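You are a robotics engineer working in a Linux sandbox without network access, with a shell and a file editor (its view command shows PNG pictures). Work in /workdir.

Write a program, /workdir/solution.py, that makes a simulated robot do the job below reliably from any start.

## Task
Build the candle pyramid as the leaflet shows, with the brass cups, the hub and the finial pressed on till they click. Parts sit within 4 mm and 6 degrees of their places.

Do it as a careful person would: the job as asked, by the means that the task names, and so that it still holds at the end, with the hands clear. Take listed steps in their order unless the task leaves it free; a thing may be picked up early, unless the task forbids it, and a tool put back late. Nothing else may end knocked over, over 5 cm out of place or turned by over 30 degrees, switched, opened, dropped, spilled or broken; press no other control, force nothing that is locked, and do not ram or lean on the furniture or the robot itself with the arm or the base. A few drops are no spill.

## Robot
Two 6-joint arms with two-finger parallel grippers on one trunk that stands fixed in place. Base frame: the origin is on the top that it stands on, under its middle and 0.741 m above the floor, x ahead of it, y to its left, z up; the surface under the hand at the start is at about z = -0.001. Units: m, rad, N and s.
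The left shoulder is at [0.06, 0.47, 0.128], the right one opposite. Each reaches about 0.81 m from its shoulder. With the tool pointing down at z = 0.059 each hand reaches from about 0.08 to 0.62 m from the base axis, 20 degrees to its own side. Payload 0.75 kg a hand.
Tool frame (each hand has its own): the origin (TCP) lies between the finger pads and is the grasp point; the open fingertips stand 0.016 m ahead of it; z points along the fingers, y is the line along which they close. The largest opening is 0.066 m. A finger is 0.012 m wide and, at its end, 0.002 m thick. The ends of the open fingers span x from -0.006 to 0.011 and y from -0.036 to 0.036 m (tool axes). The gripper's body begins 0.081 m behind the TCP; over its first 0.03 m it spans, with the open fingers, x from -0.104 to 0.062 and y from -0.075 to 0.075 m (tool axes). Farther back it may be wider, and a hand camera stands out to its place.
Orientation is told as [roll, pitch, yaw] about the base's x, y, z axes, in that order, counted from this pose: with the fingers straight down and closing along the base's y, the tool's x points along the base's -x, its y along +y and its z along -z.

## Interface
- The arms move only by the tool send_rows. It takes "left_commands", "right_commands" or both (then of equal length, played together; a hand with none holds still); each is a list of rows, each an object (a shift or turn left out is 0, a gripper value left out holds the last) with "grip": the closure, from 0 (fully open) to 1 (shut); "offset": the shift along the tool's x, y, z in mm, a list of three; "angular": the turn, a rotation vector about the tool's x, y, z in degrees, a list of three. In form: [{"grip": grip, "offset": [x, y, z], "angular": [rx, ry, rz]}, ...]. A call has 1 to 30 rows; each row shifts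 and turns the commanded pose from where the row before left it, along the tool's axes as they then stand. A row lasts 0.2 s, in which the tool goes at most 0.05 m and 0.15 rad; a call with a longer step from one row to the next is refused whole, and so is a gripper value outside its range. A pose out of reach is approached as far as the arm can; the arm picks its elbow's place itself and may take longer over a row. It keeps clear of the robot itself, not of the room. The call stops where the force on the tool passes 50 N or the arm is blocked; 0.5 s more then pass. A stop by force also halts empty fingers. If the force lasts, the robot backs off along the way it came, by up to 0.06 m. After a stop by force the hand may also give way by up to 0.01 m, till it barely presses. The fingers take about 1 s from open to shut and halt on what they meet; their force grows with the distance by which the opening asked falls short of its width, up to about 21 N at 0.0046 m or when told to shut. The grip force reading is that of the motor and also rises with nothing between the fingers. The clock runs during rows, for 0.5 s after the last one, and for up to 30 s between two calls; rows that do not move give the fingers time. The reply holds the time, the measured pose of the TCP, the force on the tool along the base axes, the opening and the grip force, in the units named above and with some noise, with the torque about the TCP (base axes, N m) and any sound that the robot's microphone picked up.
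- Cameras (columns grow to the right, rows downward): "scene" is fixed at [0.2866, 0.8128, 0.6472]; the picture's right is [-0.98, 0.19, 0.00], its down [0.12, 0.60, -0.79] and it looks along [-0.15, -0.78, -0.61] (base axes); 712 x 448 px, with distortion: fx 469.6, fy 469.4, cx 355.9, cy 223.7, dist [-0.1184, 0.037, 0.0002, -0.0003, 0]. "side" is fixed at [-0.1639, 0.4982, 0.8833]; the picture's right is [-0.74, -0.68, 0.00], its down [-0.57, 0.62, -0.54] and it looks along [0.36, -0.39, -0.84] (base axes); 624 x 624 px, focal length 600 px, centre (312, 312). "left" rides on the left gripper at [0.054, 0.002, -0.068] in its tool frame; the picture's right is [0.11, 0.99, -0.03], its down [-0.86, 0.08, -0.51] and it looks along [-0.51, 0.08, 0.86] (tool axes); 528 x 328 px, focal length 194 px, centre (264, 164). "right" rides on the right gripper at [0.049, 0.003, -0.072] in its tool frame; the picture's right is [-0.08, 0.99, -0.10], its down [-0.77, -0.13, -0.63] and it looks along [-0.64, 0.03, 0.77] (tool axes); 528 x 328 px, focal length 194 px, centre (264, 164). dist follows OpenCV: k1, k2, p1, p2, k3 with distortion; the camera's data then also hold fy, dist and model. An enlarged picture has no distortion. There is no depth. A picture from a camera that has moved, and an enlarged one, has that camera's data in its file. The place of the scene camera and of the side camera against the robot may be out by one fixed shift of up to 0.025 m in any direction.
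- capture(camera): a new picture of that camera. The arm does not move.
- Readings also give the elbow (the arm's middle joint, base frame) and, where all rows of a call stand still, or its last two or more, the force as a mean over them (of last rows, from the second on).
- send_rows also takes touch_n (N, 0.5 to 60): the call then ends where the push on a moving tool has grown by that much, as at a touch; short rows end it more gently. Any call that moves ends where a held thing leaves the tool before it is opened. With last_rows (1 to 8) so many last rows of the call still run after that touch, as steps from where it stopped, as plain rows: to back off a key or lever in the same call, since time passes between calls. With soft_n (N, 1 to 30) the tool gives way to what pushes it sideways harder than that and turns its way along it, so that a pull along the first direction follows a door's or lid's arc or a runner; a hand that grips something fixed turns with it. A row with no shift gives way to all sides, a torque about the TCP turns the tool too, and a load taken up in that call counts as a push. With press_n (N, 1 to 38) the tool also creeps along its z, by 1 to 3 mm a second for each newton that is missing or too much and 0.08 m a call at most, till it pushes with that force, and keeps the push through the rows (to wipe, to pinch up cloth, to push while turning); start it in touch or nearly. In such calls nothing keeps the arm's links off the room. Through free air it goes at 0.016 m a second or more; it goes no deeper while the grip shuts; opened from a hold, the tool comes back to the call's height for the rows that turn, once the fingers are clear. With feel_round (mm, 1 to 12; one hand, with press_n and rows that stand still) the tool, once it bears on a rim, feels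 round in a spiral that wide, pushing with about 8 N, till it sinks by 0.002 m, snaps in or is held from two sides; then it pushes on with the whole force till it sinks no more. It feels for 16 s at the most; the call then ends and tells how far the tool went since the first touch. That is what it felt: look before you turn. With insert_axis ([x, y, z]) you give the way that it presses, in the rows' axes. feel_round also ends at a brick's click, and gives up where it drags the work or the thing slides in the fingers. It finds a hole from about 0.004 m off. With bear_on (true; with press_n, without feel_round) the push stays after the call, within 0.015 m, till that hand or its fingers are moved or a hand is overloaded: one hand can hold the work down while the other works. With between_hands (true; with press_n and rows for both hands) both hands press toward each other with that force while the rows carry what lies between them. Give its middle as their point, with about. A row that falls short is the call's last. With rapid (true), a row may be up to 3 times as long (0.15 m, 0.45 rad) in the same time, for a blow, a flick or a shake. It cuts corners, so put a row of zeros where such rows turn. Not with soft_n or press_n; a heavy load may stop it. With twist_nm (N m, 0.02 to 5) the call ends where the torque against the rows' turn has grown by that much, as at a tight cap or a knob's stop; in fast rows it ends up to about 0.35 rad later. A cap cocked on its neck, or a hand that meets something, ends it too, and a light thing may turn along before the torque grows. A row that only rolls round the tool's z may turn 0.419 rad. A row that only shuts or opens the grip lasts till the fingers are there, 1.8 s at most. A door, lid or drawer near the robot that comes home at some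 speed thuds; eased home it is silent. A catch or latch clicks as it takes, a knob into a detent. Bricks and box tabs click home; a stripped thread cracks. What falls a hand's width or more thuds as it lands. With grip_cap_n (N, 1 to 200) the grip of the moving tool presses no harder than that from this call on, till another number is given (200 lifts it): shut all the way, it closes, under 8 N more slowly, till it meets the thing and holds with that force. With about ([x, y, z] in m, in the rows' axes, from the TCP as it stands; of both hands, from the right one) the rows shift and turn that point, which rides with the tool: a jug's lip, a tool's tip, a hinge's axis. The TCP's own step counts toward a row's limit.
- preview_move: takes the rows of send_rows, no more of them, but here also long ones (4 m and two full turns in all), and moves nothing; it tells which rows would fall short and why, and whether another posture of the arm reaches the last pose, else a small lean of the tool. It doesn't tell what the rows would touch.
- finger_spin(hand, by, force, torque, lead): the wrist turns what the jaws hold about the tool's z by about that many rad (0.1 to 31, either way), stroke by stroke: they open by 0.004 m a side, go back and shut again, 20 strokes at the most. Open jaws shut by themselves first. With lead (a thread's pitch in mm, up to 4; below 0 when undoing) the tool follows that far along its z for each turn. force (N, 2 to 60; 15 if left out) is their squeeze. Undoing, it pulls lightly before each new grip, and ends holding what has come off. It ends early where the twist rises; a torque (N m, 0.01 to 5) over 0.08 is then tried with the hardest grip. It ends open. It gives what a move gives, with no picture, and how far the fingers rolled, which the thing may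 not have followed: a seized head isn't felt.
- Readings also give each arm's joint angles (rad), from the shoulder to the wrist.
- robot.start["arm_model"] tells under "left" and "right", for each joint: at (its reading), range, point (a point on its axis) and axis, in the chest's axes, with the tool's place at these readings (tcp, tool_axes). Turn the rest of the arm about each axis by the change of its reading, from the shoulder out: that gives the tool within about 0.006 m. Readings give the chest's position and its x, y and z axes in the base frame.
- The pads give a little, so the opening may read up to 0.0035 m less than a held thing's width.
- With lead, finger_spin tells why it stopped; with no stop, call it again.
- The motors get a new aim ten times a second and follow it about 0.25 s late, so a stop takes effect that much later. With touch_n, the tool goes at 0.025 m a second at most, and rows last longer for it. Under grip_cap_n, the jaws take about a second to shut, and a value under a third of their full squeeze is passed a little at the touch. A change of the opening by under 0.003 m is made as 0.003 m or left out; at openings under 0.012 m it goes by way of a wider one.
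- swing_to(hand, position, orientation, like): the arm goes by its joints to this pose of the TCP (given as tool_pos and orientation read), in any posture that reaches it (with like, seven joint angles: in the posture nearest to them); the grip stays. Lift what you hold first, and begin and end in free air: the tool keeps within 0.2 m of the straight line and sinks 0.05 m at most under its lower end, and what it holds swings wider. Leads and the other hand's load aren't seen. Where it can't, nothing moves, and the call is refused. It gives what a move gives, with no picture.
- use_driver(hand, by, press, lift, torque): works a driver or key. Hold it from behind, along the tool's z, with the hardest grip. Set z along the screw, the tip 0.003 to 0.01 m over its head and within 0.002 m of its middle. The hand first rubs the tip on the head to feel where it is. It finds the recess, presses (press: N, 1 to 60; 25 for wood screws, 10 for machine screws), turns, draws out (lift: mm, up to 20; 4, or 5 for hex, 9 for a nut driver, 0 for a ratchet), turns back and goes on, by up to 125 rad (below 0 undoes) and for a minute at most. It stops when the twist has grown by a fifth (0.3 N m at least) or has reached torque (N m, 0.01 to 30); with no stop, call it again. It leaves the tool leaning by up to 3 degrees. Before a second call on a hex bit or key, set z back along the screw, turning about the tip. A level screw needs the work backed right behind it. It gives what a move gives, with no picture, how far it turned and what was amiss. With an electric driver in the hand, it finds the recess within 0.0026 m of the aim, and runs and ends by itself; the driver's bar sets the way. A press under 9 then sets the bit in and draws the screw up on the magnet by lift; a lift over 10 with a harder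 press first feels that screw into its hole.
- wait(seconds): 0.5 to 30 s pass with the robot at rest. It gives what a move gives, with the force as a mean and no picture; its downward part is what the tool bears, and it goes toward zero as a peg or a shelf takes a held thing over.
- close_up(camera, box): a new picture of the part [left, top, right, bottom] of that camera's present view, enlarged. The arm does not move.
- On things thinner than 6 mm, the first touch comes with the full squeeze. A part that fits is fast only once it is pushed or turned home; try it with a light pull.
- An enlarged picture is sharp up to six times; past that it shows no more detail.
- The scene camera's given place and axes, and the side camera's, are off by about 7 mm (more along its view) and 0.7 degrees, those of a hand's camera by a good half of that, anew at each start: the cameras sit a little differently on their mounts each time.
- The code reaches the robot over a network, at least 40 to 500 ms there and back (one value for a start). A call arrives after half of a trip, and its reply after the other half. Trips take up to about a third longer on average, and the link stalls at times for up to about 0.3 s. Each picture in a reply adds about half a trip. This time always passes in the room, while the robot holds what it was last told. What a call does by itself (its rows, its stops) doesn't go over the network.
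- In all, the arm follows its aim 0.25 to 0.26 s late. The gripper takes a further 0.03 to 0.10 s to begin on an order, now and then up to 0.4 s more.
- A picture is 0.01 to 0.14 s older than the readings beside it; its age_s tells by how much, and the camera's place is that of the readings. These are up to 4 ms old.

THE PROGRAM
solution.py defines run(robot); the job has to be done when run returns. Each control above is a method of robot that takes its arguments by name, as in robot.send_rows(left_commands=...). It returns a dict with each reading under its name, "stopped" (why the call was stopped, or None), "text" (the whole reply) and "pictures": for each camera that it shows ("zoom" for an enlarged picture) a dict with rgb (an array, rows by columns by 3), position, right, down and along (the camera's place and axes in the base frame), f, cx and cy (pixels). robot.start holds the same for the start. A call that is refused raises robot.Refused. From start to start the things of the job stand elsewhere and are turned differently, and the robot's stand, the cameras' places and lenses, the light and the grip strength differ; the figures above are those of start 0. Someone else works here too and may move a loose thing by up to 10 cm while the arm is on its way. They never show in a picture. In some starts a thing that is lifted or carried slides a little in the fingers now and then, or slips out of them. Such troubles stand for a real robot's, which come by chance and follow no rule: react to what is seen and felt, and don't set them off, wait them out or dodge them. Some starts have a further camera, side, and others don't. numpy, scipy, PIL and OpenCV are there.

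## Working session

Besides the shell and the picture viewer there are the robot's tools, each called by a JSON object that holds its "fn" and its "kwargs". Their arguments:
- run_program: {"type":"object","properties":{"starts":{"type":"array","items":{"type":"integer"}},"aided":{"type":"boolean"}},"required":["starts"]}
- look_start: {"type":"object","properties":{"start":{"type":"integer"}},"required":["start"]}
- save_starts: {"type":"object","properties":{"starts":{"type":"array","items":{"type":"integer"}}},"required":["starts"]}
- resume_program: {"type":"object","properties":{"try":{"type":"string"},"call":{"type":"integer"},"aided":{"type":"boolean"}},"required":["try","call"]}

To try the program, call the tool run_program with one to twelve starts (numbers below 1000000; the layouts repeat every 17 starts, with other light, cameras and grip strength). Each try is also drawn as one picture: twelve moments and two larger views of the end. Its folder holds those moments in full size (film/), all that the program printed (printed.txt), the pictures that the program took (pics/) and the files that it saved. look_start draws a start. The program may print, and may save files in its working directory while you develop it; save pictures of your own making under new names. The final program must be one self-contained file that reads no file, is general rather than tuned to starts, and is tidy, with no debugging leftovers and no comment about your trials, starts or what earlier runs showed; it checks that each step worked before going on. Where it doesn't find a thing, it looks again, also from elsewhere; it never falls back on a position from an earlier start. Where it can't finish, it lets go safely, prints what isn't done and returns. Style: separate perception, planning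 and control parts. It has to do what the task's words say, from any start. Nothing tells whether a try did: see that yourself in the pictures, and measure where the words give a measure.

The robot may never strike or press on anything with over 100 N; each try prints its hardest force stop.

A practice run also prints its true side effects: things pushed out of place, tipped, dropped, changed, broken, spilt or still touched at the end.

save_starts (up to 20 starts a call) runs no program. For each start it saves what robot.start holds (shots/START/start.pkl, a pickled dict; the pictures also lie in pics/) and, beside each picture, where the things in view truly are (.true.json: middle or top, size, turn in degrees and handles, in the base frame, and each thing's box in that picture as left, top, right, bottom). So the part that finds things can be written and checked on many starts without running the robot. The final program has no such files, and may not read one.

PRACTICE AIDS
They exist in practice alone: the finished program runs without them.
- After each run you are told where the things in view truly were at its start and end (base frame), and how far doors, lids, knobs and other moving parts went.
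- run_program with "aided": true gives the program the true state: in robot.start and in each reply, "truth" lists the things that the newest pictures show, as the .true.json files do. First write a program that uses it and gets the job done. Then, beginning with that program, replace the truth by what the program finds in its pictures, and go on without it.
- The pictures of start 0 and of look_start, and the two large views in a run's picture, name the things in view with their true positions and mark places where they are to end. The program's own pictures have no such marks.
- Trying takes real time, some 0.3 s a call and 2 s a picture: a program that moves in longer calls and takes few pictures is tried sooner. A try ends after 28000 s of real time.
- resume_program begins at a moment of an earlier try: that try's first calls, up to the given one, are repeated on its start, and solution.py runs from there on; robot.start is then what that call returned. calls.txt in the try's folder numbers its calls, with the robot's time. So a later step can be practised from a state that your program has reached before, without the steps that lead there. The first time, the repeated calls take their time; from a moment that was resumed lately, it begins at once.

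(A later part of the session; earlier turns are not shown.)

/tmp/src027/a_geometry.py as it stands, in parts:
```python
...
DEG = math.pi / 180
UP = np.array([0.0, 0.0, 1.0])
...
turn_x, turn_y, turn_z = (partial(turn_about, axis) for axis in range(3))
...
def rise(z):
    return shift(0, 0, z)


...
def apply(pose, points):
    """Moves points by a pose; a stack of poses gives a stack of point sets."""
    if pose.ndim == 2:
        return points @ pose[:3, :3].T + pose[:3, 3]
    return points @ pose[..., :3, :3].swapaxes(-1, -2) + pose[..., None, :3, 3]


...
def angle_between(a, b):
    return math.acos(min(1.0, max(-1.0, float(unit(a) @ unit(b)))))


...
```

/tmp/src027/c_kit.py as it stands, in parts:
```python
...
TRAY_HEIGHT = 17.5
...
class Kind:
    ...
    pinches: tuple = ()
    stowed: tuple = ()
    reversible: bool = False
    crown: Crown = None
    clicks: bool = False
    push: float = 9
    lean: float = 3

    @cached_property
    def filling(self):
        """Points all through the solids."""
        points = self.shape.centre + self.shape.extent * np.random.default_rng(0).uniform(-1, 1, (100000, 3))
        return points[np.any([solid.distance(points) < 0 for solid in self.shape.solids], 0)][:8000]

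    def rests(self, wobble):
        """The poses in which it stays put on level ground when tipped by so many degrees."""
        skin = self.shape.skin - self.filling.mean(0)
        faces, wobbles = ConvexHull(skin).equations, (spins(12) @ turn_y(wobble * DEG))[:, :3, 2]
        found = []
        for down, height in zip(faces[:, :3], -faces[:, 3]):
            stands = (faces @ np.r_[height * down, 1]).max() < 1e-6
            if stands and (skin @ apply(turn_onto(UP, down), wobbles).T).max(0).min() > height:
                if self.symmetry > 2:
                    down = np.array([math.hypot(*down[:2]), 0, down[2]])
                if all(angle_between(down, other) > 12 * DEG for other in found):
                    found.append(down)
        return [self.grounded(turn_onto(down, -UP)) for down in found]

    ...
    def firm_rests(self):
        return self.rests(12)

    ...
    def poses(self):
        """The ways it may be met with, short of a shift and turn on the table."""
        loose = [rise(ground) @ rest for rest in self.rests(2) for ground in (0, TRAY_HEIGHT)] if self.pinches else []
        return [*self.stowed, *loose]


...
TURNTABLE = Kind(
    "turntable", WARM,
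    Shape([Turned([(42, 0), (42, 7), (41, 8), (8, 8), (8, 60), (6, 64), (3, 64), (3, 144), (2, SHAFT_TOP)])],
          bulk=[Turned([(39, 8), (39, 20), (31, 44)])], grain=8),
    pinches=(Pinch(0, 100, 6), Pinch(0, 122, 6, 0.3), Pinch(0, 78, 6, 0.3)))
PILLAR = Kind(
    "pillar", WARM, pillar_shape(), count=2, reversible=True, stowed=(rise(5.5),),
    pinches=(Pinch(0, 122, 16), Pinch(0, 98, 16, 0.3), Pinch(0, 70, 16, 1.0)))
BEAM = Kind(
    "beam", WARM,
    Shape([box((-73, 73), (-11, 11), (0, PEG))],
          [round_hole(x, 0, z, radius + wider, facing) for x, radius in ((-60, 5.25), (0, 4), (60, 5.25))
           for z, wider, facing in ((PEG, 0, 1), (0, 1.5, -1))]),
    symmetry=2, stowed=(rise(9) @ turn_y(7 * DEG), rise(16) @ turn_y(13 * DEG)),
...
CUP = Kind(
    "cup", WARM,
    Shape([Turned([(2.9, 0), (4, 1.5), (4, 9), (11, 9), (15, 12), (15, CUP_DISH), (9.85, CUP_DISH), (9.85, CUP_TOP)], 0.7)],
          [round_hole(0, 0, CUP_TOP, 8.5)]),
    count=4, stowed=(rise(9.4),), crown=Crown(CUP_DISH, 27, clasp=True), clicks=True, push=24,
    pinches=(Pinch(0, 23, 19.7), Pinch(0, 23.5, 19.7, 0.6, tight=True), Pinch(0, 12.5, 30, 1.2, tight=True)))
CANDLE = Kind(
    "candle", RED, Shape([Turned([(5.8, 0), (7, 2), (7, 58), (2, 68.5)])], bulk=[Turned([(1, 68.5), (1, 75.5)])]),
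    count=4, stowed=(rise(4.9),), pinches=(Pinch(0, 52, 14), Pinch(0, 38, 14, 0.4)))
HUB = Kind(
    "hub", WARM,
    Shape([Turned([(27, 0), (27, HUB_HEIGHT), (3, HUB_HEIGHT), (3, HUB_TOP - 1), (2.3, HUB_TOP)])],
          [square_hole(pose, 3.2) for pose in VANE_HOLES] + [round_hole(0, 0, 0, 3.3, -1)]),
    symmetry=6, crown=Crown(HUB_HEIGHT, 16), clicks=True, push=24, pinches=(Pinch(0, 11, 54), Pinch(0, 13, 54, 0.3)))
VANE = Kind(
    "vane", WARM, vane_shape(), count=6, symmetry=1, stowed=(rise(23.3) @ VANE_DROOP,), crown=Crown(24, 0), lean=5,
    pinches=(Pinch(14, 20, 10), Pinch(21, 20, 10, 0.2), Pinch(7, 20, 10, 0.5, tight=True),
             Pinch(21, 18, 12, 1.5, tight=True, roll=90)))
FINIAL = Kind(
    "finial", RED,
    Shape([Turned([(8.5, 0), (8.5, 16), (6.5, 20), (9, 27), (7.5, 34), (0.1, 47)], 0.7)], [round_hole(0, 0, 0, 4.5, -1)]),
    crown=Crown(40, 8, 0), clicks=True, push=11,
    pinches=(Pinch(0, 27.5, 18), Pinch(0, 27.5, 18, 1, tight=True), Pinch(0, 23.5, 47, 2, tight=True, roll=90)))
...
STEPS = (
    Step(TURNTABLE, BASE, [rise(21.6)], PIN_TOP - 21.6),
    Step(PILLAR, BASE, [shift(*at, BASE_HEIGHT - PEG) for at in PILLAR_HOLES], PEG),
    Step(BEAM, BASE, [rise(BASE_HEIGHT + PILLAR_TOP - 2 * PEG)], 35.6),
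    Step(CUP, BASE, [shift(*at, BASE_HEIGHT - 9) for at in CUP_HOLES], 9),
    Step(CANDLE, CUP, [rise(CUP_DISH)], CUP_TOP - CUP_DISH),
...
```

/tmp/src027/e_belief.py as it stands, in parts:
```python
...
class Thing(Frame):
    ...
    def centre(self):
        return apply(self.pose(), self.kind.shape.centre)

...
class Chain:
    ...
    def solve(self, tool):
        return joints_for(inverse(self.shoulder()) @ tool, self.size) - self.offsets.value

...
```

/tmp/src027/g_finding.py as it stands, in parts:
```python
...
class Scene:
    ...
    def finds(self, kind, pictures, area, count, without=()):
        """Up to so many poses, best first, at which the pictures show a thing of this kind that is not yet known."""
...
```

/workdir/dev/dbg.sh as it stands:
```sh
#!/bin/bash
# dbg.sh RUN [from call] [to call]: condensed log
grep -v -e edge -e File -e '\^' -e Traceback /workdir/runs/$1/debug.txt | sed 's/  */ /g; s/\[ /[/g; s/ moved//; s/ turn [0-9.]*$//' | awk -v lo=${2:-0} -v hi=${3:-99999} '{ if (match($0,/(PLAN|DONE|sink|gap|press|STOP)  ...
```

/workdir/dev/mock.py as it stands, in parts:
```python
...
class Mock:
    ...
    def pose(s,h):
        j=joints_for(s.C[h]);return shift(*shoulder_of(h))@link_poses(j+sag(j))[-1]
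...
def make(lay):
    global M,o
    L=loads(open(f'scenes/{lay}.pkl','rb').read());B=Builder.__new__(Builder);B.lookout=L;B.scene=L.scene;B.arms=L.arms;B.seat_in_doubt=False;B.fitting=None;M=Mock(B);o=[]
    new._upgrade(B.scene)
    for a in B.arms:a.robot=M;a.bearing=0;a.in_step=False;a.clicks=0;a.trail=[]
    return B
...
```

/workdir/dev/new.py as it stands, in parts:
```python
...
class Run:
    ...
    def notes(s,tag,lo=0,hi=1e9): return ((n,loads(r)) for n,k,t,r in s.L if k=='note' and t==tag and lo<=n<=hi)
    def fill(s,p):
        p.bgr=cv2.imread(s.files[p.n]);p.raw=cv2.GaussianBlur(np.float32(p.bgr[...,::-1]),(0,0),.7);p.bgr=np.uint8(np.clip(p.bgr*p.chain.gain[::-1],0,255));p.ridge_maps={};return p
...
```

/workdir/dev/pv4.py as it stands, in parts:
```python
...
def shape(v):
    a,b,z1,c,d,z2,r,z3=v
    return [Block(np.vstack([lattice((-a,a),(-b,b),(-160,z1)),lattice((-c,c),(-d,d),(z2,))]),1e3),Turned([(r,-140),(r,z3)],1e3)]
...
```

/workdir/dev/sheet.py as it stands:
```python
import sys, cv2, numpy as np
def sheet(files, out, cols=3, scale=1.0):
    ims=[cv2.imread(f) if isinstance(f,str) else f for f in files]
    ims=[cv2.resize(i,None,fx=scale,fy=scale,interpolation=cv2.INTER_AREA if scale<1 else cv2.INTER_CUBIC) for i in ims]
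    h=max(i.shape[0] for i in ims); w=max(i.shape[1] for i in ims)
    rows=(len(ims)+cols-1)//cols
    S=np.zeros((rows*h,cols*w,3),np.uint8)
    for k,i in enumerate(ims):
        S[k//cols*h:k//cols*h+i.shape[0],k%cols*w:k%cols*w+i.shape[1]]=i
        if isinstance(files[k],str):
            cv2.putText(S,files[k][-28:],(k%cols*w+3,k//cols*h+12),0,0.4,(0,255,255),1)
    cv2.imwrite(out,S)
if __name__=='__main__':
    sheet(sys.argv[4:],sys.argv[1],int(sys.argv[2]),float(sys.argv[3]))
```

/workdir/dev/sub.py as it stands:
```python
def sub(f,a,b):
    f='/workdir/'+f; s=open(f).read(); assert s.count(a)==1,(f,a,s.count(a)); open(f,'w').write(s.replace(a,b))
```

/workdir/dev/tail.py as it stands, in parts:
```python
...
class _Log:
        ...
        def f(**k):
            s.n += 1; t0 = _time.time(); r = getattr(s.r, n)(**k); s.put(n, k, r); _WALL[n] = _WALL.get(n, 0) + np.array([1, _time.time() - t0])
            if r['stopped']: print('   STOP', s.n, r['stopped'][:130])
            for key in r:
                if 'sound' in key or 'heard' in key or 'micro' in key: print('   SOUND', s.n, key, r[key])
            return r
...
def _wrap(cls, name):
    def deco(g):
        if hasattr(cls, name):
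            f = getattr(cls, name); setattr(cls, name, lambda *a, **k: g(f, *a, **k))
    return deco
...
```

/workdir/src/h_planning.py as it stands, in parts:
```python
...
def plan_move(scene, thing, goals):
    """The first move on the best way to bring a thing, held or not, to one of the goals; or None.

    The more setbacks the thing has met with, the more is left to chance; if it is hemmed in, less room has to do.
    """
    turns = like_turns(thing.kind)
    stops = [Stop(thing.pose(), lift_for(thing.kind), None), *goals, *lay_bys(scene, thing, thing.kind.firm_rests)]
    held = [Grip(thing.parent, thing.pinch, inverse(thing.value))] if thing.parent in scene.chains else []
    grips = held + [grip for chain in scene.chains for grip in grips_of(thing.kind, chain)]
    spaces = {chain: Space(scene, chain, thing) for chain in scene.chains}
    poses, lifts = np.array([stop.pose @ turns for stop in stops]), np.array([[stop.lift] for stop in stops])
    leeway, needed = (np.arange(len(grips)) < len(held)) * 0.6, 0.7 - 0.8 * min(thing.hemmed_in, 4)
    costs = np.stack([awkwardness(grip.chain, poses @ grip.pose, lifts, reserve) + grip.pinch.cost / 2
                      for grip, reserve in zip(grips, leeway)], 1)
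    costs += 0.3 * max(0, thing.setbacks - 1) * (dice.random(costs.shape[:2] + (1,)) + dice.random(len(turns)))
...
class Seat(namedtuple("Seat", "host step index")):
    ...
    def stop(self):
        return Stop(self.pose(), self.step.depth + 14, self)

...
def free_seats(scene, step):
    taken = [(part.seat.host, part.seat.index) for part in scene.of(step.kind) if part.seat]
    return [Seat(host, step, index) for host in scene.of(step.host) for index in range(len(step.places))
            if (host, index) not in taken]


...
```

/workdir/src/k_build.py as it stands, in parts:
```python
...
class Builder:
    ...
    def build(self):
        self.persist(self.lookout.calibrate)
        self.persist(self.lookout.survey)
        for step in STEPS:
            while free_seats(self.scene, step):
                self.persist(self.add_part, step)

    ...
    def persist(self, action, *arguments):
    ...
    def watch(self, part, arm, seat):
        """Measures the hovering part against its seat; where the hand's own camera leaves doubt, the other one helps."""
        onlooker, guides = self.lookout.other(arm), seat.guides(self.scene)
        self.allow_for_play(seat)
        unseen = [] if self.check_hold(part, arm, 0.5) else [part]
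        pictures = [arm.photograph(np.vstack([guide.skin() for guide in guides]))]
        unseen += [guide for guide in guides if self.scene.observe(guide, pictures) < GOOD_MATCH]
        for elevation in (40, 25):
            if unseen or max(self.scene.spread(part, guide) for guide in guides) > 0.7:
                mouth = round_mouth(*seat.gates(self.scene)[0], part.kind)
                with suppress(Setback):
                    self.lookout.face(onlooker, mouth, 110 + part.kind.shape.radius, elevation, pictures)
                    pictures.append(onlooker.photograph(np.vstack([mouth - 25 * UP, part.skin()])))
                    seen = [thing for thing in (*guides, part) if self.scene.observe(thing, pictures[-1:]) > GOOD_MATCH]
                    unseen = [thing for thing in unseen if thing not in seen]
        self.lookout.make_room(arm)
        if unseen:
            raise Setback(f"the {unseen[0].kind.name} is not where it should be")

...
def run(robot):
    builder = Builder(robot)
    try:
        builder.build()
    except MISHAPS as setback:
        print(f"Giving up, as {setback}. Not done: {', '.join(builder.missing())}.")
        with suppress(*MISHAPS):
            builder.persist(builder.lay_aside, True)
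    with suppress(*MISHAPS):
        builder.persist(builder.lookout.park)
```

```bash
cd /workdir/dev && grep -E "PLAN.*hub" ../runs/027_*/debug.txt ../runs/024_*/debug.txt | cut -c9-110 | awk 'NR%2==1'; cat > t16.py <<'E'
from mock import *
import mock
@new._wrap(Builder,'plan')
def _(f,s,part,step):
    if part.kind is HUB: print(' held',part.parent is not None,part.centre().round())
    arm,m=f(s,part,step)
    if part.kind is HUB:
        a=part.pose()@m.hold;b=m.stop.pose@m.spin@m.hold
        print(arm.side,m.pinch[:2],'lean %d/%d'%(angle_between(a[:3,2],-UP)/DEG,angle_between(b[:3,2],-UP)/DEG),m.stop.pose[:3,3].round(),arm.chain.solve(b).round(2))
    return arm,m
for lay in sys.argv[1:]:
    B=make(lay);B.lookout.calibrate=B.lookout.survey=int
    for step in STEPS[:6]:
        while free_seats(B.scene,step):B.persist(B.add_part,step)
    print(*mock.o)
E
python t16.py 59 59
```

```text
027_start34/debug.txt: PLAN 915 hub right (0, 11) lean 29/29 seat [403.  64. 152.]
027_start43/debug.txt: PLAN 703 hub right (0, 11) lean 19/20 seat [355.  48. 152.]
027_start44/debug.txt: PLAN 785 hub right (0, 11) lean 29/29 seat [410.  39. 152.]
027_start49/debug.txt: PLAN 896 hub right (0, 11) lean 20/20 seat [392.  42. 152.]
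027_start50/debug.txt: PLAN 686 hub right (0, 11) lean 9/9 seat [217.  37. 152.]
027_start52/debug.txt: PLAN 784 hub right (0, 11) lean 9/10 seat [310.  12. 152.]
027_start53/debug.txt: PLAN 715 hub right (0, 11) lean 10/10 seat [274.  27. 152.]
027_start55/debug.txt: PLAN 802 hub left (0, 11) lean 30/29 seat [395. 107. 152.]
027_start57/debug.txt: PLAN 743 hub right (0, 11) lean 30/30 seat [380.  56. 152.]
027_start59/debug.txt: PLAN 826 hub right (0, 11) lean 0/36 lay-by [  79. -155.   30.]
027_start59/debug.txt: PLAN 852 hub right (0, 11) lean 9/9 seat [355. -26. 151.]
027_start63/debug.txt: PLAN 920 hub right (0, 11) lean 10/9 seat [365.  -7. 152.]
027_start65/debug.txt: PLAN 705 hub right (0, 11) lean 9/10 seat [258.  33. 153.]
024_start36/debug.txt: PLAN 819 hub right (0, 11) lean 9/9 seat [275.  25. 152.]
024_start37/debug.txt: PLAN 712 hub right (0, 11) lean 0/0 seat [284.   4. 152.]
024_start38/debug.txt: PLAN 771 hub right (0, 11) lean 30/30 seat [399. 104. 152.]
024_start39/debug.txt: PLAN 713 hub right (0, 11) lean 20/19 seat [282.  50. 152.]
024_start40/debug.txt: PLAN 1011 hub right (0, 11) lean 29/30 seat [377.  57. 153.]
024_start41/debug.txt: PLAN 761 hub right (0, 11) lean 9/9 seat [285.   7. 152.]
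024_start42/debug.txt: PLAN 944 hub right (0, 11) lean 0/0 seat [355. -28. 152.]
024_start45/debug.txt: PLAN 757 hub right (0, 11) lean 10/9 seat [313.  24. 152.]
024_start46/debug.txt: PLAN 804 hub right (0, 11) lean 10/9 seat [366.  -6. 152.]
024_start47/debug.txt: PLAN 713 hub right (0, 11) lean 0/0 seat [254.  25. 152.]
024_start48/debug.txt: PLAN 709 hub right (0, 11) lean 9/9 seat [256.  39. 152.]
 held False [ 228. -263.   16.]
 held False [ 228. -263.   16.]
right (0, 11) lean 0/36 [218.  78.  30.] [ 1.43  0.58  1.55 -0.72  0.56  1.12]
 held True [ 227. -263.   41.]
right (0, 11) lean 0/36 [  79. -155.   30.] [ 1.88  0.23  2.16 -0.74  1.05  2.31]
 held False [  90. -155.   15.]
right (0, 11) lean 23/30 [  57. -230.   27.] [ 1.96  0.01  2.41 -0.62  0.99  2.33]
 held True [  90. -155.   40.]
right (0, 11) lean 23/29 [  72. -155.   27.] [ 1.83  0.18  2.17 -0.64  1.    2.19]
 held False [  90. -155.   26.]
right (0, 11) lean 40/49 [356. -29. 153.] [0.69 0.44 1.43 0.88 1.19 1.46]
 held True [  90. -155.   52.]
right (0, 11) lean 40/50 [356. -29. 153.] [0.69 0.44 1.43 0.88 1.19 1.46]
turL pilL pilL beaR ~8(0s) cupR [r20] cupL [l19] cupL > cupL > canR canL canL canL !there_is_no_way_to_brin > > hubR [r9]
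 held False [ 228. -263.   16.]
 held False [ 228. -263.   16.]
right (0, 11) lean 0/36 [  64. -215.   30.] [ 2.    0.11  2.35 -0.7   1.04  2.42]
 held True [ 227. -263.   41.]
right (0, 11) lean 0/36 [  79. -155.   30.] [ 1.88  0.23  2.16 -0.74  1.05  2.31]
 held False [  90. -155.   16.]
right (0, 11) lean 23/30 [  57. -215.   27.] [ 1.94  0.04  2.36 -0.62  0.99  2.3 ]
 held True [  90. -155.   41.]
right (0, 11) lean 23/29 [  57. -215.   27.] [ 1.94  0.04  2.36 -0.62  0.99  2.3 ]
 held False [  75. -215.   27.]
right (0, 11) lean 40/49 [356. -29. 153.] [ 0.7   0.43  1.42  0.88  1.19 -1.66]
 held True [  75. -215.   52.]
right (0, 11) lean 40/49 [356. -29. 153.] [ 0.7   0.43  1.42  0.88  1.19 -1.66]
turL pilL pilL ~7(1s) ~7(0s) beaR ~4(0s) cupR cupL cupL [l20] > cupL [l19] > canR canL canL canL !there_is_no_way_to_brin > ~3(0s) > hubR [r9]
```

```bash
cd /workdir/dev && grep "finds hub" ../runs/027_start59/debug.txt; ./dbg.sh 027_start59 818 866 | head -40; python - <<'E'
from mock import *
for r in HUB.firm_rests: print(round(angle_between(r[:3,2],UP)/DEG), r[2,3].round(1))
E
```

```text
   finds hub 150 [(228, -263, 16, 179)]
   finds hub 852 [(91, -156, 16, 0)]
 DONE 818 candle [0. -0.1 -0.8 1. -0.2 0. ]
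 see hub [823, 826] q=0.83 [-0.1 -0.1 0.4] tilt 179.9
 PLAN 826 hub right (0, 11) lean 0/36 lay-by [79. -155. 30.]
 see hub [830] q=0.81 [0. 0.3 -0.2] tilt 179.9
 sink 832 +3 left 0.2 z 23.5 [0.8 0.3] F 1
 gap 836 right nominal 52.4
 see hub [838] q=0.80 [0.4 -0.4 -0.2] tilt 179.7
 PLAN 838 hub right (0, 11) lean 0/35 lay-by [79. -155. 30.]
 see hub [840] q=0.79 [0. -0. 0.1] tilt 143.6
 sink 842 +2 left -1.2 z 14.8 [-0.3 0.2] F 2
 see hub [849, 852] q=0.16 [0. 0. 0.] tilt 143.6
 finds hub 852 [(91, -156, 16, 0)]
 see hub [849, 852] q=0.84 [0. -0. 0.] tilt 0.1
 PLAN 852 hub right (0, 11) lean 9/9 seat [355. -26. 151.]
 see hub [857] q=0.85 [0. 0.1 -0. ] tilt 0.0
 sink 859 +4 left -0.1 z 9.2 [-0. 1.2] F 1
 gap 864 right nominal 52.5
 see hub [867] q=0.82 [-0.1 -1.1 -0.1] tilt 0.2
144 30.5
90 27.0
0 0.0
```

```bash
cd /workdir/dev && python - <<'E'
from mock import *
for k in (TURNTABLE,PILLAR,BEAM,CUP,CANDLE,HUB,VANE,FINIAL):
    print(k.name,*[[ (round(angle_between(r[:3,2],UP)/DEG)) for r in k.rests(w)] for w in (2,6,12)])
E
grep -h "finds hub" ../runs/02[0-7]_*/debug.txt | awk '{print $NF}' | sort | uniq -c
```

```text
turntable [106, 0] [106, 0] [106, 0]
pillar [90, 0, 180] [90] [90]
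beam [0, 90, 90, 90, 90, 180] [0, 90, 90, 90, 90, 180] [0, 90, 90, 180]
cup [110, 45, 180, 0] [110, 45, 180, 0] [110, 45, 180, 0]
candle [90, 0, 180] [90, 0] [90, 0]
hub [144, 90, 180, 0] [144, 90, 180, 0] [144, 90, 0]
vane [167, 134, 79, 30, 44, 90] [167, 134, 79, 30, 44, 90] [167, 134, 79, 30, 44, 90]
finial [89, 0] [89, 0] [89, 0]
     31 0)]
      5 1)]
      2 179)]
      2 []
```

```bash
cd /workdir/dev && for s in 34 49 55 57; do echo == $s; ./dbg.sh 027_start$s | grep -B7 -A7 Trying | cut -c1-120; done
```

```text
== 34
 sink 1418 +7 left 6.3 z 171.9 [0. -0.1] F 13
 see finial [1429] q=0.93 [1.2 0.2 1.1] tilt 0.5
 STAMP 1429
 see finial [1434] q=0.88 [-0.3 -0.1 0.5] tilt 0.4
 sink 1437 +8 left -0.1 z 212.2 [-0. 0.4] F 3
 STOP 1449 stopped in row 1 (left hand): the held thing left the tool; the commanded pose is now the measured one
 DONE 1449 finial [0.2 0.3 1.3 -0.6 0.8 -0. ]
Trying again, as stopped in row 1 (left hand): the held thing left the tool; the commanded pose is now the measured one.
 see base [1455, 1459] q=0.86 [-0.8 0.4 -0.9] tilt 0.0
 see base [1455, 1459] q=0.86 [-0. 0. 0.] tilt 0.0
 see hub [1462, 1465] q=0.86 [0.8 0.7 0.4] tilt 0.2
 see finial [1468, 1471] q=0.87 [0.4 -0.3 1.6] tilt 0.1
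 STAMP 1471
 see finial [1474] q=0.89 [0.2 -0.1 0.1] tilt 0.2
 sink 1477 +8 left 0.5 z 212.8 [0.3 -0.3] F 2
== 49
 sink 281 +5 left 0.0 z 12.5 [0.2 -0.6] F 1
 sink 286 +5 left 4.7 z 4.2 [-1.4 1.5] F 10
 see pillar [295] q=0.65 [0.4 -0.2 -0.4] tilt 0.1
 DONE 295 pillar [0. 0.1 -0.4 -0. 0.1 -0. ]
 see beam [300, 304] q=0.97 [0.2 0.2 0.1] tilt 0.3
 PLAN 304 beam right (0, 8.5) lean 0/0 lay-by [165. -5. 0.]
 see beam [308] q=0.03 [0. 0. 0.] tilt 0.3
Trying again, as the beam is not under the fingers.
 see beam [312, 315] q=0.05 [0. 0. 0.] tilt 0.3
 finds beam 315 []
 finds beam 325 [(169, -213, 5, 0)]
 see beam [328, 332] q=0.88 [0. 0.5 0.4] tilt 0.0
 PLAN 332 beam right (0, 8.5) lean 0/0 lay-by [165. 10. 0.]
 see beam [336] q=0.82 [-0.2 -0.1 -0. ] tilt 0.0
 sink 338 +4 left -0.9 z 7.5 [0.2 0.6] F 2
--
 PLAN 1163 vane right (14, 20) lean 6/27 lay-by [99. -171. 1.]
 see vane [1168] q=0.85 [-0.1 -0. -0.1] tilt 3.5
 sink 1170 +5 left -0.7 z 42.8 [0.5 0.5] F 1
 gap 1176 right nominal 8.8
 see vane [1179] q=0.89 [-0.2 -0.2 0.2] tilt 0.7
 PLAN 1179 vane right (14, 20) lean 9/27 lay-by [99. -171. 1.]
 STOP 1181 stopped in row 4 (right hand): the held thing left the tool; the commanded pose is now the measured one
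Trying again, as stopped in row 4 (right hand): the held thing left the tool; the commanded pose is now the measured one
 gap 1182 right nominal 0.0
 finds vane 1193 [(141, -199, 6, 29)]
 see vane [1196, 1199] q=0.83 [-0.4 0.5 -0.5] tilt 29.7
 PLAN 1199 vane right (14, 20) lean 27/27 lay-by [99. -171. 1.]
 see vane [1203] q=0.83 [-0.1 0.1 -0.2] tilt 29.3
 sink 1205 +4 left -0.2 z 15.6 [1. 0.4] F 2
 gap 1210 right nominal 8.8
== 55
 finds vane 148 [(377, -256, 36, 3), (483, -257, 36, 3), (378, -132, 35, 4), (430, -256, 36, 3), (431, -132, 35, 4), (48
 finds hub 148 [(319, -186, 34, 0)]
 finds beam 148 [(186, -110, 5, 1)]
 finds pillar 148 [(490, 277, 74, 1)]
 finds candle 148 [(384, 351, 42, 5), (375, 294, 41, 1), (393, 408, 40, 0), (401, 466, 42, 2)]
 finds finial 148 [(224, -343, 8, 86)]
 finds cup 148 [(84, 371, 13, 4), (233, 281, 13, 5), (241, 398, 13, 2), (269, 482, 13, 7)]
Trying again, as a pillar is not to be seen.
 finds pillar 200 [(516, 449, 73, 0)]
 see turntable [205, 208] q=0.69 [-0.5 -0.3 0.3] tilt 0.2
 PLAN 208 turntable left (0, 100) lean 0/0 seat [399. 103. 22.]
 see turntable [213] q=0.64 [0.6 -0.1 0.4] tilt 0.2
 sink 215 +4 left 0.4 z 117.9 [0.3 -0.1] F 2
 gap 220 left nominal 4.7
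 see turntable [223] q=0.77 [-0.2 -0.6 -0.5] tilt 1.2
== 57
 see vane [941] q=0.82 [0. 0. -0.] tilt 1.9
 sink 942 +7 left 3.6 z 169.8 [0.6 0.1] F 10
 see vane [951] q=0.83 [0.1 0. 0.1] tilt 2.0
 sink 952 +5 left 3.8 z 170.0 [-0.6 -0.6] F 10
 see vane [959] q=0.83 [0. 0. 0.] tilt 2.1
 sink 960 +6 left 3.9 z 170.0 [0.7 0.4] F 10
 see vane [968] q=0.81 [0. 0. 0.1] tilt 1.7
Trying again, as the vane does not go in.
 gap 969 right nominal 8.9
 see base [974, 978] q=0.76 [0.9 0.6 1.6] tilt 0.0
 see base [974, 978] q=0.76 [0. -0. 0.] tilt 0.0
 see hub [981, 984] q=0.92 [-0.8 -1.3 -0.8] tilt 1.2
 PLAN 984 vane right (7, 20) lean 0/32 seat [376. 36. 158.]
 see vane [991] q=0.79 [-0. -0.1 -0.2] tilt 1.3
 see hub [992] q=0.94 [0.2 0.4 -0.1] tilt 1.1
```

```bash
cd /workdir/dev && ./dbg.sh 027_start57 740 1015 | cut -c1-110
```

```text
 PLAN 743 hub right (0, 11) lean 30/30 seat [380. 56. 152.]
 see hub [748] q=0.85 [0.2 0. -0. ] tilt 0.1
 sink 750 +5 left 0.1 z 27.6 [0.1 -0.1] F 2
 gap 756 right nominal 53.1
 see hub [759] q=0.84 [0.1 -0.5 0.2] tilt 0.1
 PLAN 759 hub right (0, 11) lean 29/30 seat [380. 56. 152.]
 see hub [762] q=0.88 [0. -0.1 -0.1] tilt 0.5
 see turntable [763] q=0.55 [-0.3 0.1 0.1] tilt 0.1
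 spread 1.67
 see turntable [767] q=0.85 [0.9 0.6 -1.8] tilt 0.1
 see hub [767] q=0.94 [-0.5 -0.1 0.3] tilt 0.4
 spread 1.24
 see turntable [770] q=0.78 [-0.3 -0. -0.7] tilt 0.3
 see hub [770] q=0.93 [0.3 0.2 0.2] tilt 0.4
 sink 774 +3 left -0.7 z 158.5 [1. 0.5] F 2
 SOUND 786 heard snap
 sink 777 +9 left 8.6 z 152.8 [0.4 0.8] F 13
 see hub [790] q=0.91 [0. 0.1 3.2] tilt 0.1
 see hub [792, 796] q=0.92 [-0. -0.1 3.1] tilt 0.2
 STAMP 796
 see hub [801] q=0.92 [-0.1 0. 0.1] tilt 0.1
 sink 804 +7 left 0.2 z 170.7 [0.6 1.2] F 3
 sink 811 +11 left 12.5 z 170.0 [0.8 1.6] F 37
 see hub [827] q=0.92 [-0.4 -0.1 2.9] tilt 0.2
 see hub [829, 832] q=0.87 [0. -0.2 2.5] tilt 0.2
 DONE 832 hub [0. -0. 2.2 -0.3 -0.2 -0.2]
 see vane [837, 840] q=0.87 [0. 0.6 1.1] tilt 3.4
 PLAN 840 vane right (14, 20) lean 23/20 seat [366. 43. 158.]
 see vane [845] q=0.93 [-0.1 0. 0. ] tilt 3.4
 sink 847 +4 left -0.6 z 42.8 [2.2 0.3] F 1
 gap 852 right nominal 8.9
 see vane [855] q=0.83 [-0.6 -0.8 -0.1] tilt 1.7
 PLAN 855 vane right (14, 20) lean 21/22 seat [366. 43. 158.]
 see vane [858] q=0.66 [-0. 0.2 -0. ] tilt 0.7
 see hub [859] q=0.82 [-0.1 0.2 0. ] tilt 0.2
 spread 1.04
 see hub [862] q=0.94 [0. -0.2 0.1] tilt 0.2
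 see vane [862] q=0.83 [0.1 0.2 -0.4] tilt 0.5
 spread 0.35
 sink 866 +5 left -0.4 z 166.1 [0.9 1. ] F 1
 sink 871 +8 left 5.0 z 158.5 [1.1 1.2] F 12
 see vane [883] q=0.75 [-0.5 -0. -0.3] tilt 3.7
 DONE 883 vane [0.1 -0.1 -0.2 0.8 3.2 0.6]
 see vane [887, 890] q=0.88 [-1.7 0.5 1.2] tilt 3.5
 PLAN 890 vane right (7, 20) lean 33/30 seat [383. 38. 159.]
 see vane [895] q=0.91 [0. -0.1 -0. ] tilt 3.4
 sink 897 +5 left 0.3 z 45.3 [-0.9 0.3] F 2
 gap 903 right nominal 8.9
 see vane [906] q=0.83 [0.2 -0.6 -1.1] tilt 1.8
 PLAN 906 vane right (7, 20) lean 30/31 seat [383. 38. 159.]
 see vane [909] q=0.81 [0.2 0.1 0.1] tilt 0.6
 see hub [910] q=0.92 [-1.5 -0.9 -0.3] tilt 0.7
 spread 0.49
 spread 0.49
 sink 912 +6 left 3.6 z 169.8 [0.3 1.3] F 10
 see vane [920] q=0.83 [0.1 0.1 0. ] tilt 2.4
 sink 921 +8 left 3.4 z 169.6 [0.2 1.7] F 14
 see vane [931] q=0.83 [0.1 0. 0. ] tilt 1.7
 sink 932 +7 left 3.4 z 169.6 [-0.1 0.4] F 9
 see vane [941] q=0.82 [0. 0. -0.] tilt 1.9
 sink 942 +7 left 3.6 z 169.8 [0.6 0.1] F 10
 see vane [951] q=0.83 [0.1 0. 0.1] tilt 2.0
 sink 952 +5 left 3.8 z 170.0 [-0.6 -0.6] F 10
 see vane [959] q=0.83 [0. 0. 0.] tilt 2.1
 sink 960 +6 left 3.9 z 170.0 [0.7 0.4] F 10
 see vane [968] q=0.81 [0. 0. 0.1] tilt 1.7
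Trying again, as the vane does not go in.
 gap 969 right nominal 8.9
 see base [974, 978] q=0.76 [0.9 0.6 1.6] tilt 0.0
 see base [974, 978] q=0.76 [0. -0. 0.] tilt 0.0
 see hub [981, 984] q=0.92 [-0.8 -1.3 -0.8] tilt 1.2
 PLAN 984 vane right (7, 20) lean 0/32 seat [376. 36. 158.]
 see vane [991] q=0.79 [-0. -0.1 -0.2] tilt 1.3
 see hub [992] q=0.94 [0.2 0.4 -0.1] tilt 1.1
 spread 0.47
 spread 0.47
 sink 994 +4 left 0.2 z 166.3 [-0.4 0.2] F 1
 sink 998 +9 left 4.7 z 157.7 [0.5 1. ] F 14
 see vane [1011] q=0.85 [-0.7 -0.2 1.1] tilt 2.9
 DONE 1011 vane [0. 0. 1.1 -1.4 2.2 -0.6]
 see vane [1015, 1018] q=0.86 [-1.5 0.5 1.2] tilt 3.5
```

```bash
cd /workdir/dev; grep -n "rests" ../src/*.py | cut -c1-150; python - <<'E'
from sub import sub
f='src/c_kit.py'
sub(f,'''    def rests(self, wobble):
        """The poses in which it stays put on level ground when tipped by so many degrees."""''','''    @cached_property
    def rests(self):
        """The poses in which it stays put on level ground, even if tipped a little."""''')
sub(f,"turn_y(wobble * DEG)","turn_y(12 * DEG)")
sub(f,'''    @cached_property
    def firm_rests(self):
        return self.rests(12)

''','')
sub(f,"self.rests(2)","self.rests")
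sub(f,"stowed=(rise(5.5),),","stowed=(rise(5.5), rise(0), rise(TRAY_HEIGHT)),")
sub('src/h_planning.py',"kind.firm_rests","kind.rests")
sub('src/k_build.py',"kind.firm_rests","kind.rests")
sub('src/k_build.py',"if unseen or max(","if unseen or part.setbacks or max(")
sub('src/k_build.py',"""        builder.build()
""","""        builder.build()
        print(f"The pyramid is built; {builder.clicks} clicks were heard.")
""")
E
cd ..; ./mk.sh; cd dev; ( (python mock.py 1 2 3 4 5 6 7 8 17 21 23 25 > /tmp/m1.txt &) ; python mock.py 26 27 28 30 31 32 35 36 40 42 46 48 > /tmp/m2.txt; sleep 25; cat /tmp/m1.txt /tmp/m2.txt | sed 's/~[0-9]*([0-9]*s) //g; s/calls.*cpu [0-9]* //' | cut -c1-250)
```

```text
../src/c_kit.py:49:    def rests(self, wobble):
../src/c_kit.py:67:    def firm_rests(self):
../src/c_kit.py:68:        return self.rests(12)
../src/c_kit.py:73:        loose = [rise(ground) @ rest for rest in self.rests(2) for ground in (0, TRAY_HEIGHT)] if self.pinches else []
../src/h_planning.py:257:def lay_bys(scene, thing, rests):
../src/h_planning.py:264:        for rest in rests:
../src/h_planning.py:281:    stops = [Stop(thing.pose(), lift_for(thing.kind), None), *goals, *lay_bys(scene, thing, thing.kind.firm_rests)]
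../src/k_build.py:166:        """Sets down what the hands hold so that it rests or, if that may be anyhow, as it hangs."""
../src/k_build.py:170:                moves = (plan_move(self.scene, part, list(lay_bys(self.scene, part, rests)))
../src/k_build.py:171:                         for rests in [part.kind.firm_rests, [hanging]][:1 + anyhow])
2383 solution.py
1 turL pilL pilL beaR cupL [r19] cupL [l19] cupL [l20] cupL canL canL canL canL hubR [l9] vanR vanR vanR vanR > vanL > vanL finR [l19]
2 turL pilL pilL beaR cupL [r0] cupL [l20] cupL cupL [l19] canL canL canL canL hubR vanR vanR vanR vanR > vanL > vanL > finR [l9]
3 turL pilL pilL beaR cupL [r19] cupL [l19] cupL [l20] cupL [l19] canL canL canL canL hubR [r0] vanR vanR vanR vanR vanR vanR finR [l10]
4 turL pilL pilL beaL cupL [l19] cupL cupL cupL [l19] canL canL canL canL hubR [l0] vanR > vanL > vanL > vanL > vanL > vanL finR [l0]
5 turL pilL pilL > beaR cupL [l0] cupL cupL [l0] cupL [l0] canL canL canL canL hubR [l0] vanR vanR vanR vanR > vanL > vanL > finR [l0]
6 turL pilL pilL beaR cupL [l30] cupL [l19] cupL [l20] cupL [l19] canL canL canL canL hubR vanR > vanL > vanL > vanL > vanL > vanL finR [l9] [l9]
7 turL pilL pilL beaR > cupR cupL cupL [l19] cupL canL canL canL canL hubR vanR vanR vanR vanR vanR vanR finR [l10]
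8 turL pilL pilL beaR cupR [r20] cupL [l19] cupL [l20] > cupL [l19] > canR canL canL canL hubR vanR vanR vanR vanR vanR vanR > finR [r10]
17 turL pilL pilL > beaL cupL [l20] cupL [l19] cupL [l20] cupL canL canL canL canL hubR [l0] vanR vanR > vanL vanR > vanL > vanL > finR [l9]
21 turL pilL pilL beaL cupL cupL [r9] cupL [l10] cupL canL canL canL canL hubR [l0] vanR vanR > vanL > vanL > vanL > vanL finR [l0]
23 turL pilL pilL beaR cupL [l30] cupL cupL [l19] cupL canL canL canL canL hubR [l9] vanR vanR > vanL > vanL > vanL > vanL finR [l9]
26 turL pilL pilL beaR cupL cupL cupL [l9] cupL [l19] canL canL canL canL hubR vanR vanR vanR vanR > vanL > vanL finR [l0]
27 turL pilL pilL beaR cupR cupL [l20] cupL [l19] cupL [l19] canR canL canL canL hubR vanR vanR vanR > vanL > vanL > vanL finR [l19]
28 turL pilL pilL beaR cupL cupL [l19] > cupL [l20] cupL [l19] canL canL canL canL hubR [l0] vanR vanR vanR vanR vanR > vanL > finR [l9]
30 turL pilL pilL beaR cupL [r19] cupL cupL [l20] cupL [l19] canL canL canL canL > > hubL vanR vanR vanR vanR vanR vanR finR [l0]
31 turL pilL pilL beaR cupL [l20] cupL [l20] cupL [l20] cupL canL canL canL canL hubR vanR vanR vanR vanR vanR vanR finR [l0]
32 turL pilL pilL > beaL cupR [r19] cupL [l20] cupL cupL [l19] canL canL canL canL hubR [l10] vanR vanR vanR > vanL > vanL > vanL finR [l9]
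35 turL pilL pilL beaR cupL [r19] cupL [l19] cupL [l20] cupL canR canL canL canL hubR vanR vanR vanR vanR > vanL > vanL finR [l20]
36 turL pilL pilL beaR cupL [r0] [r0] cupL [l20] cupL [l0] cupL canL canL canL canL hubR [l0] vanR vanR vanR vanR > vanL > vanL finR [l9]
40 turL pilL pilL beaR cupL [l30] cupL [l19] cupL [l20] [l20] > cupL [l19] canL canL canL canL hubR [l9] vanR vanR > vanL > vanL > vanL > vanL finR [l10]
42 turL pilL pilL beaR cupR [r20] cupL cupL [l20] > cupL > canR canL canL canL hubR [r10] vanR vanR vanR vanR vanR vanR > finR [r10]
46 turL pilL pilL beaR cupR cupL cupL cupL [l19] > canR > canR canL canL hubR vanR vanR vanR vanR vanR vanR finR [r20]
48 turL pilL pilL beaR cupL cupL [l19] cupL [l20] cupL [l19] canL canL canL canL hubR vanR vanR vanR vanR > vanR vanR finR [l0]
```

```bash
cd /workdir/dev && cat > t17.py <<'E'
from new import *
import time
kinds=sys.argv[1].split(',')
for name in sys.argv[2:]:
    R=Run(name)
    for n,(S,kind,P,a,k,r) in R.notes('finds'):
        if kind.name not in kinds:continue
        for p in P:R.fill(p)
        t=time.time();r2=S.finds(kind,P,*a,**k)
        f=lambda r:[(*apply(p,kind.shape.centre).round().astype(int).tolist(),round(angle_between(p[:3,2],UP)/DEG)) for p in r]
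        print(name,n,kind.name,f(r),'->',f(r2),'%.0fs'%(time.time()-t))
E
python t17.py hub,pillar 027_start59 $(basename $(ls -d ../runs/*start30|tail -1)) 027_start55 027_start50 2>&1 | cut -c1-170
```

```text
027_start59 150 hub [(228, -263, 16, 179)] -> [(228, -263, 34, 0)] 2s
027_start59 150 pillar [(442, 352, 76, 180), (437, 177, 76, 179)] -> [(436, 177, 76, 0), (442, 351, 76, 1)] 3s
027_start59 852 hub [(91, -156, 16, 0)] -> [(91, -156, 16, 0)] 1s
021_start30 153 hub [(252, -249, 17, 179)] -> [(252, -249, 35, 1)] 1s
021_start30 153 pillar [(415, 352, 75, 0), (389, 181, 74, 0)] -> [(415, 353, 75, 0), (389, 181, 74, 0)] 1s
027_start55 148 hub [(319, -186, 34, 0)] -> [(319, -186, 34, 0)] 1s
027_start55 148 pillar [(490, 277, 74, 1)] -> [(490, 277, 74, 1)] 2s
027_start55 200 pillar [(516, 449, 73, 0)] -> [(518, 448, 75, 3)] 3s
027_start50 151 hub [(268, -223, 35, 0)] -> [(268, -223, 35, 0)] 1s
027_start50 151 pillar [(381, 196, 74, 0), (376, 370, 75, 0)] -> [(381, 196, 74, 0), (376, 370, 75, 0)] 1s
```

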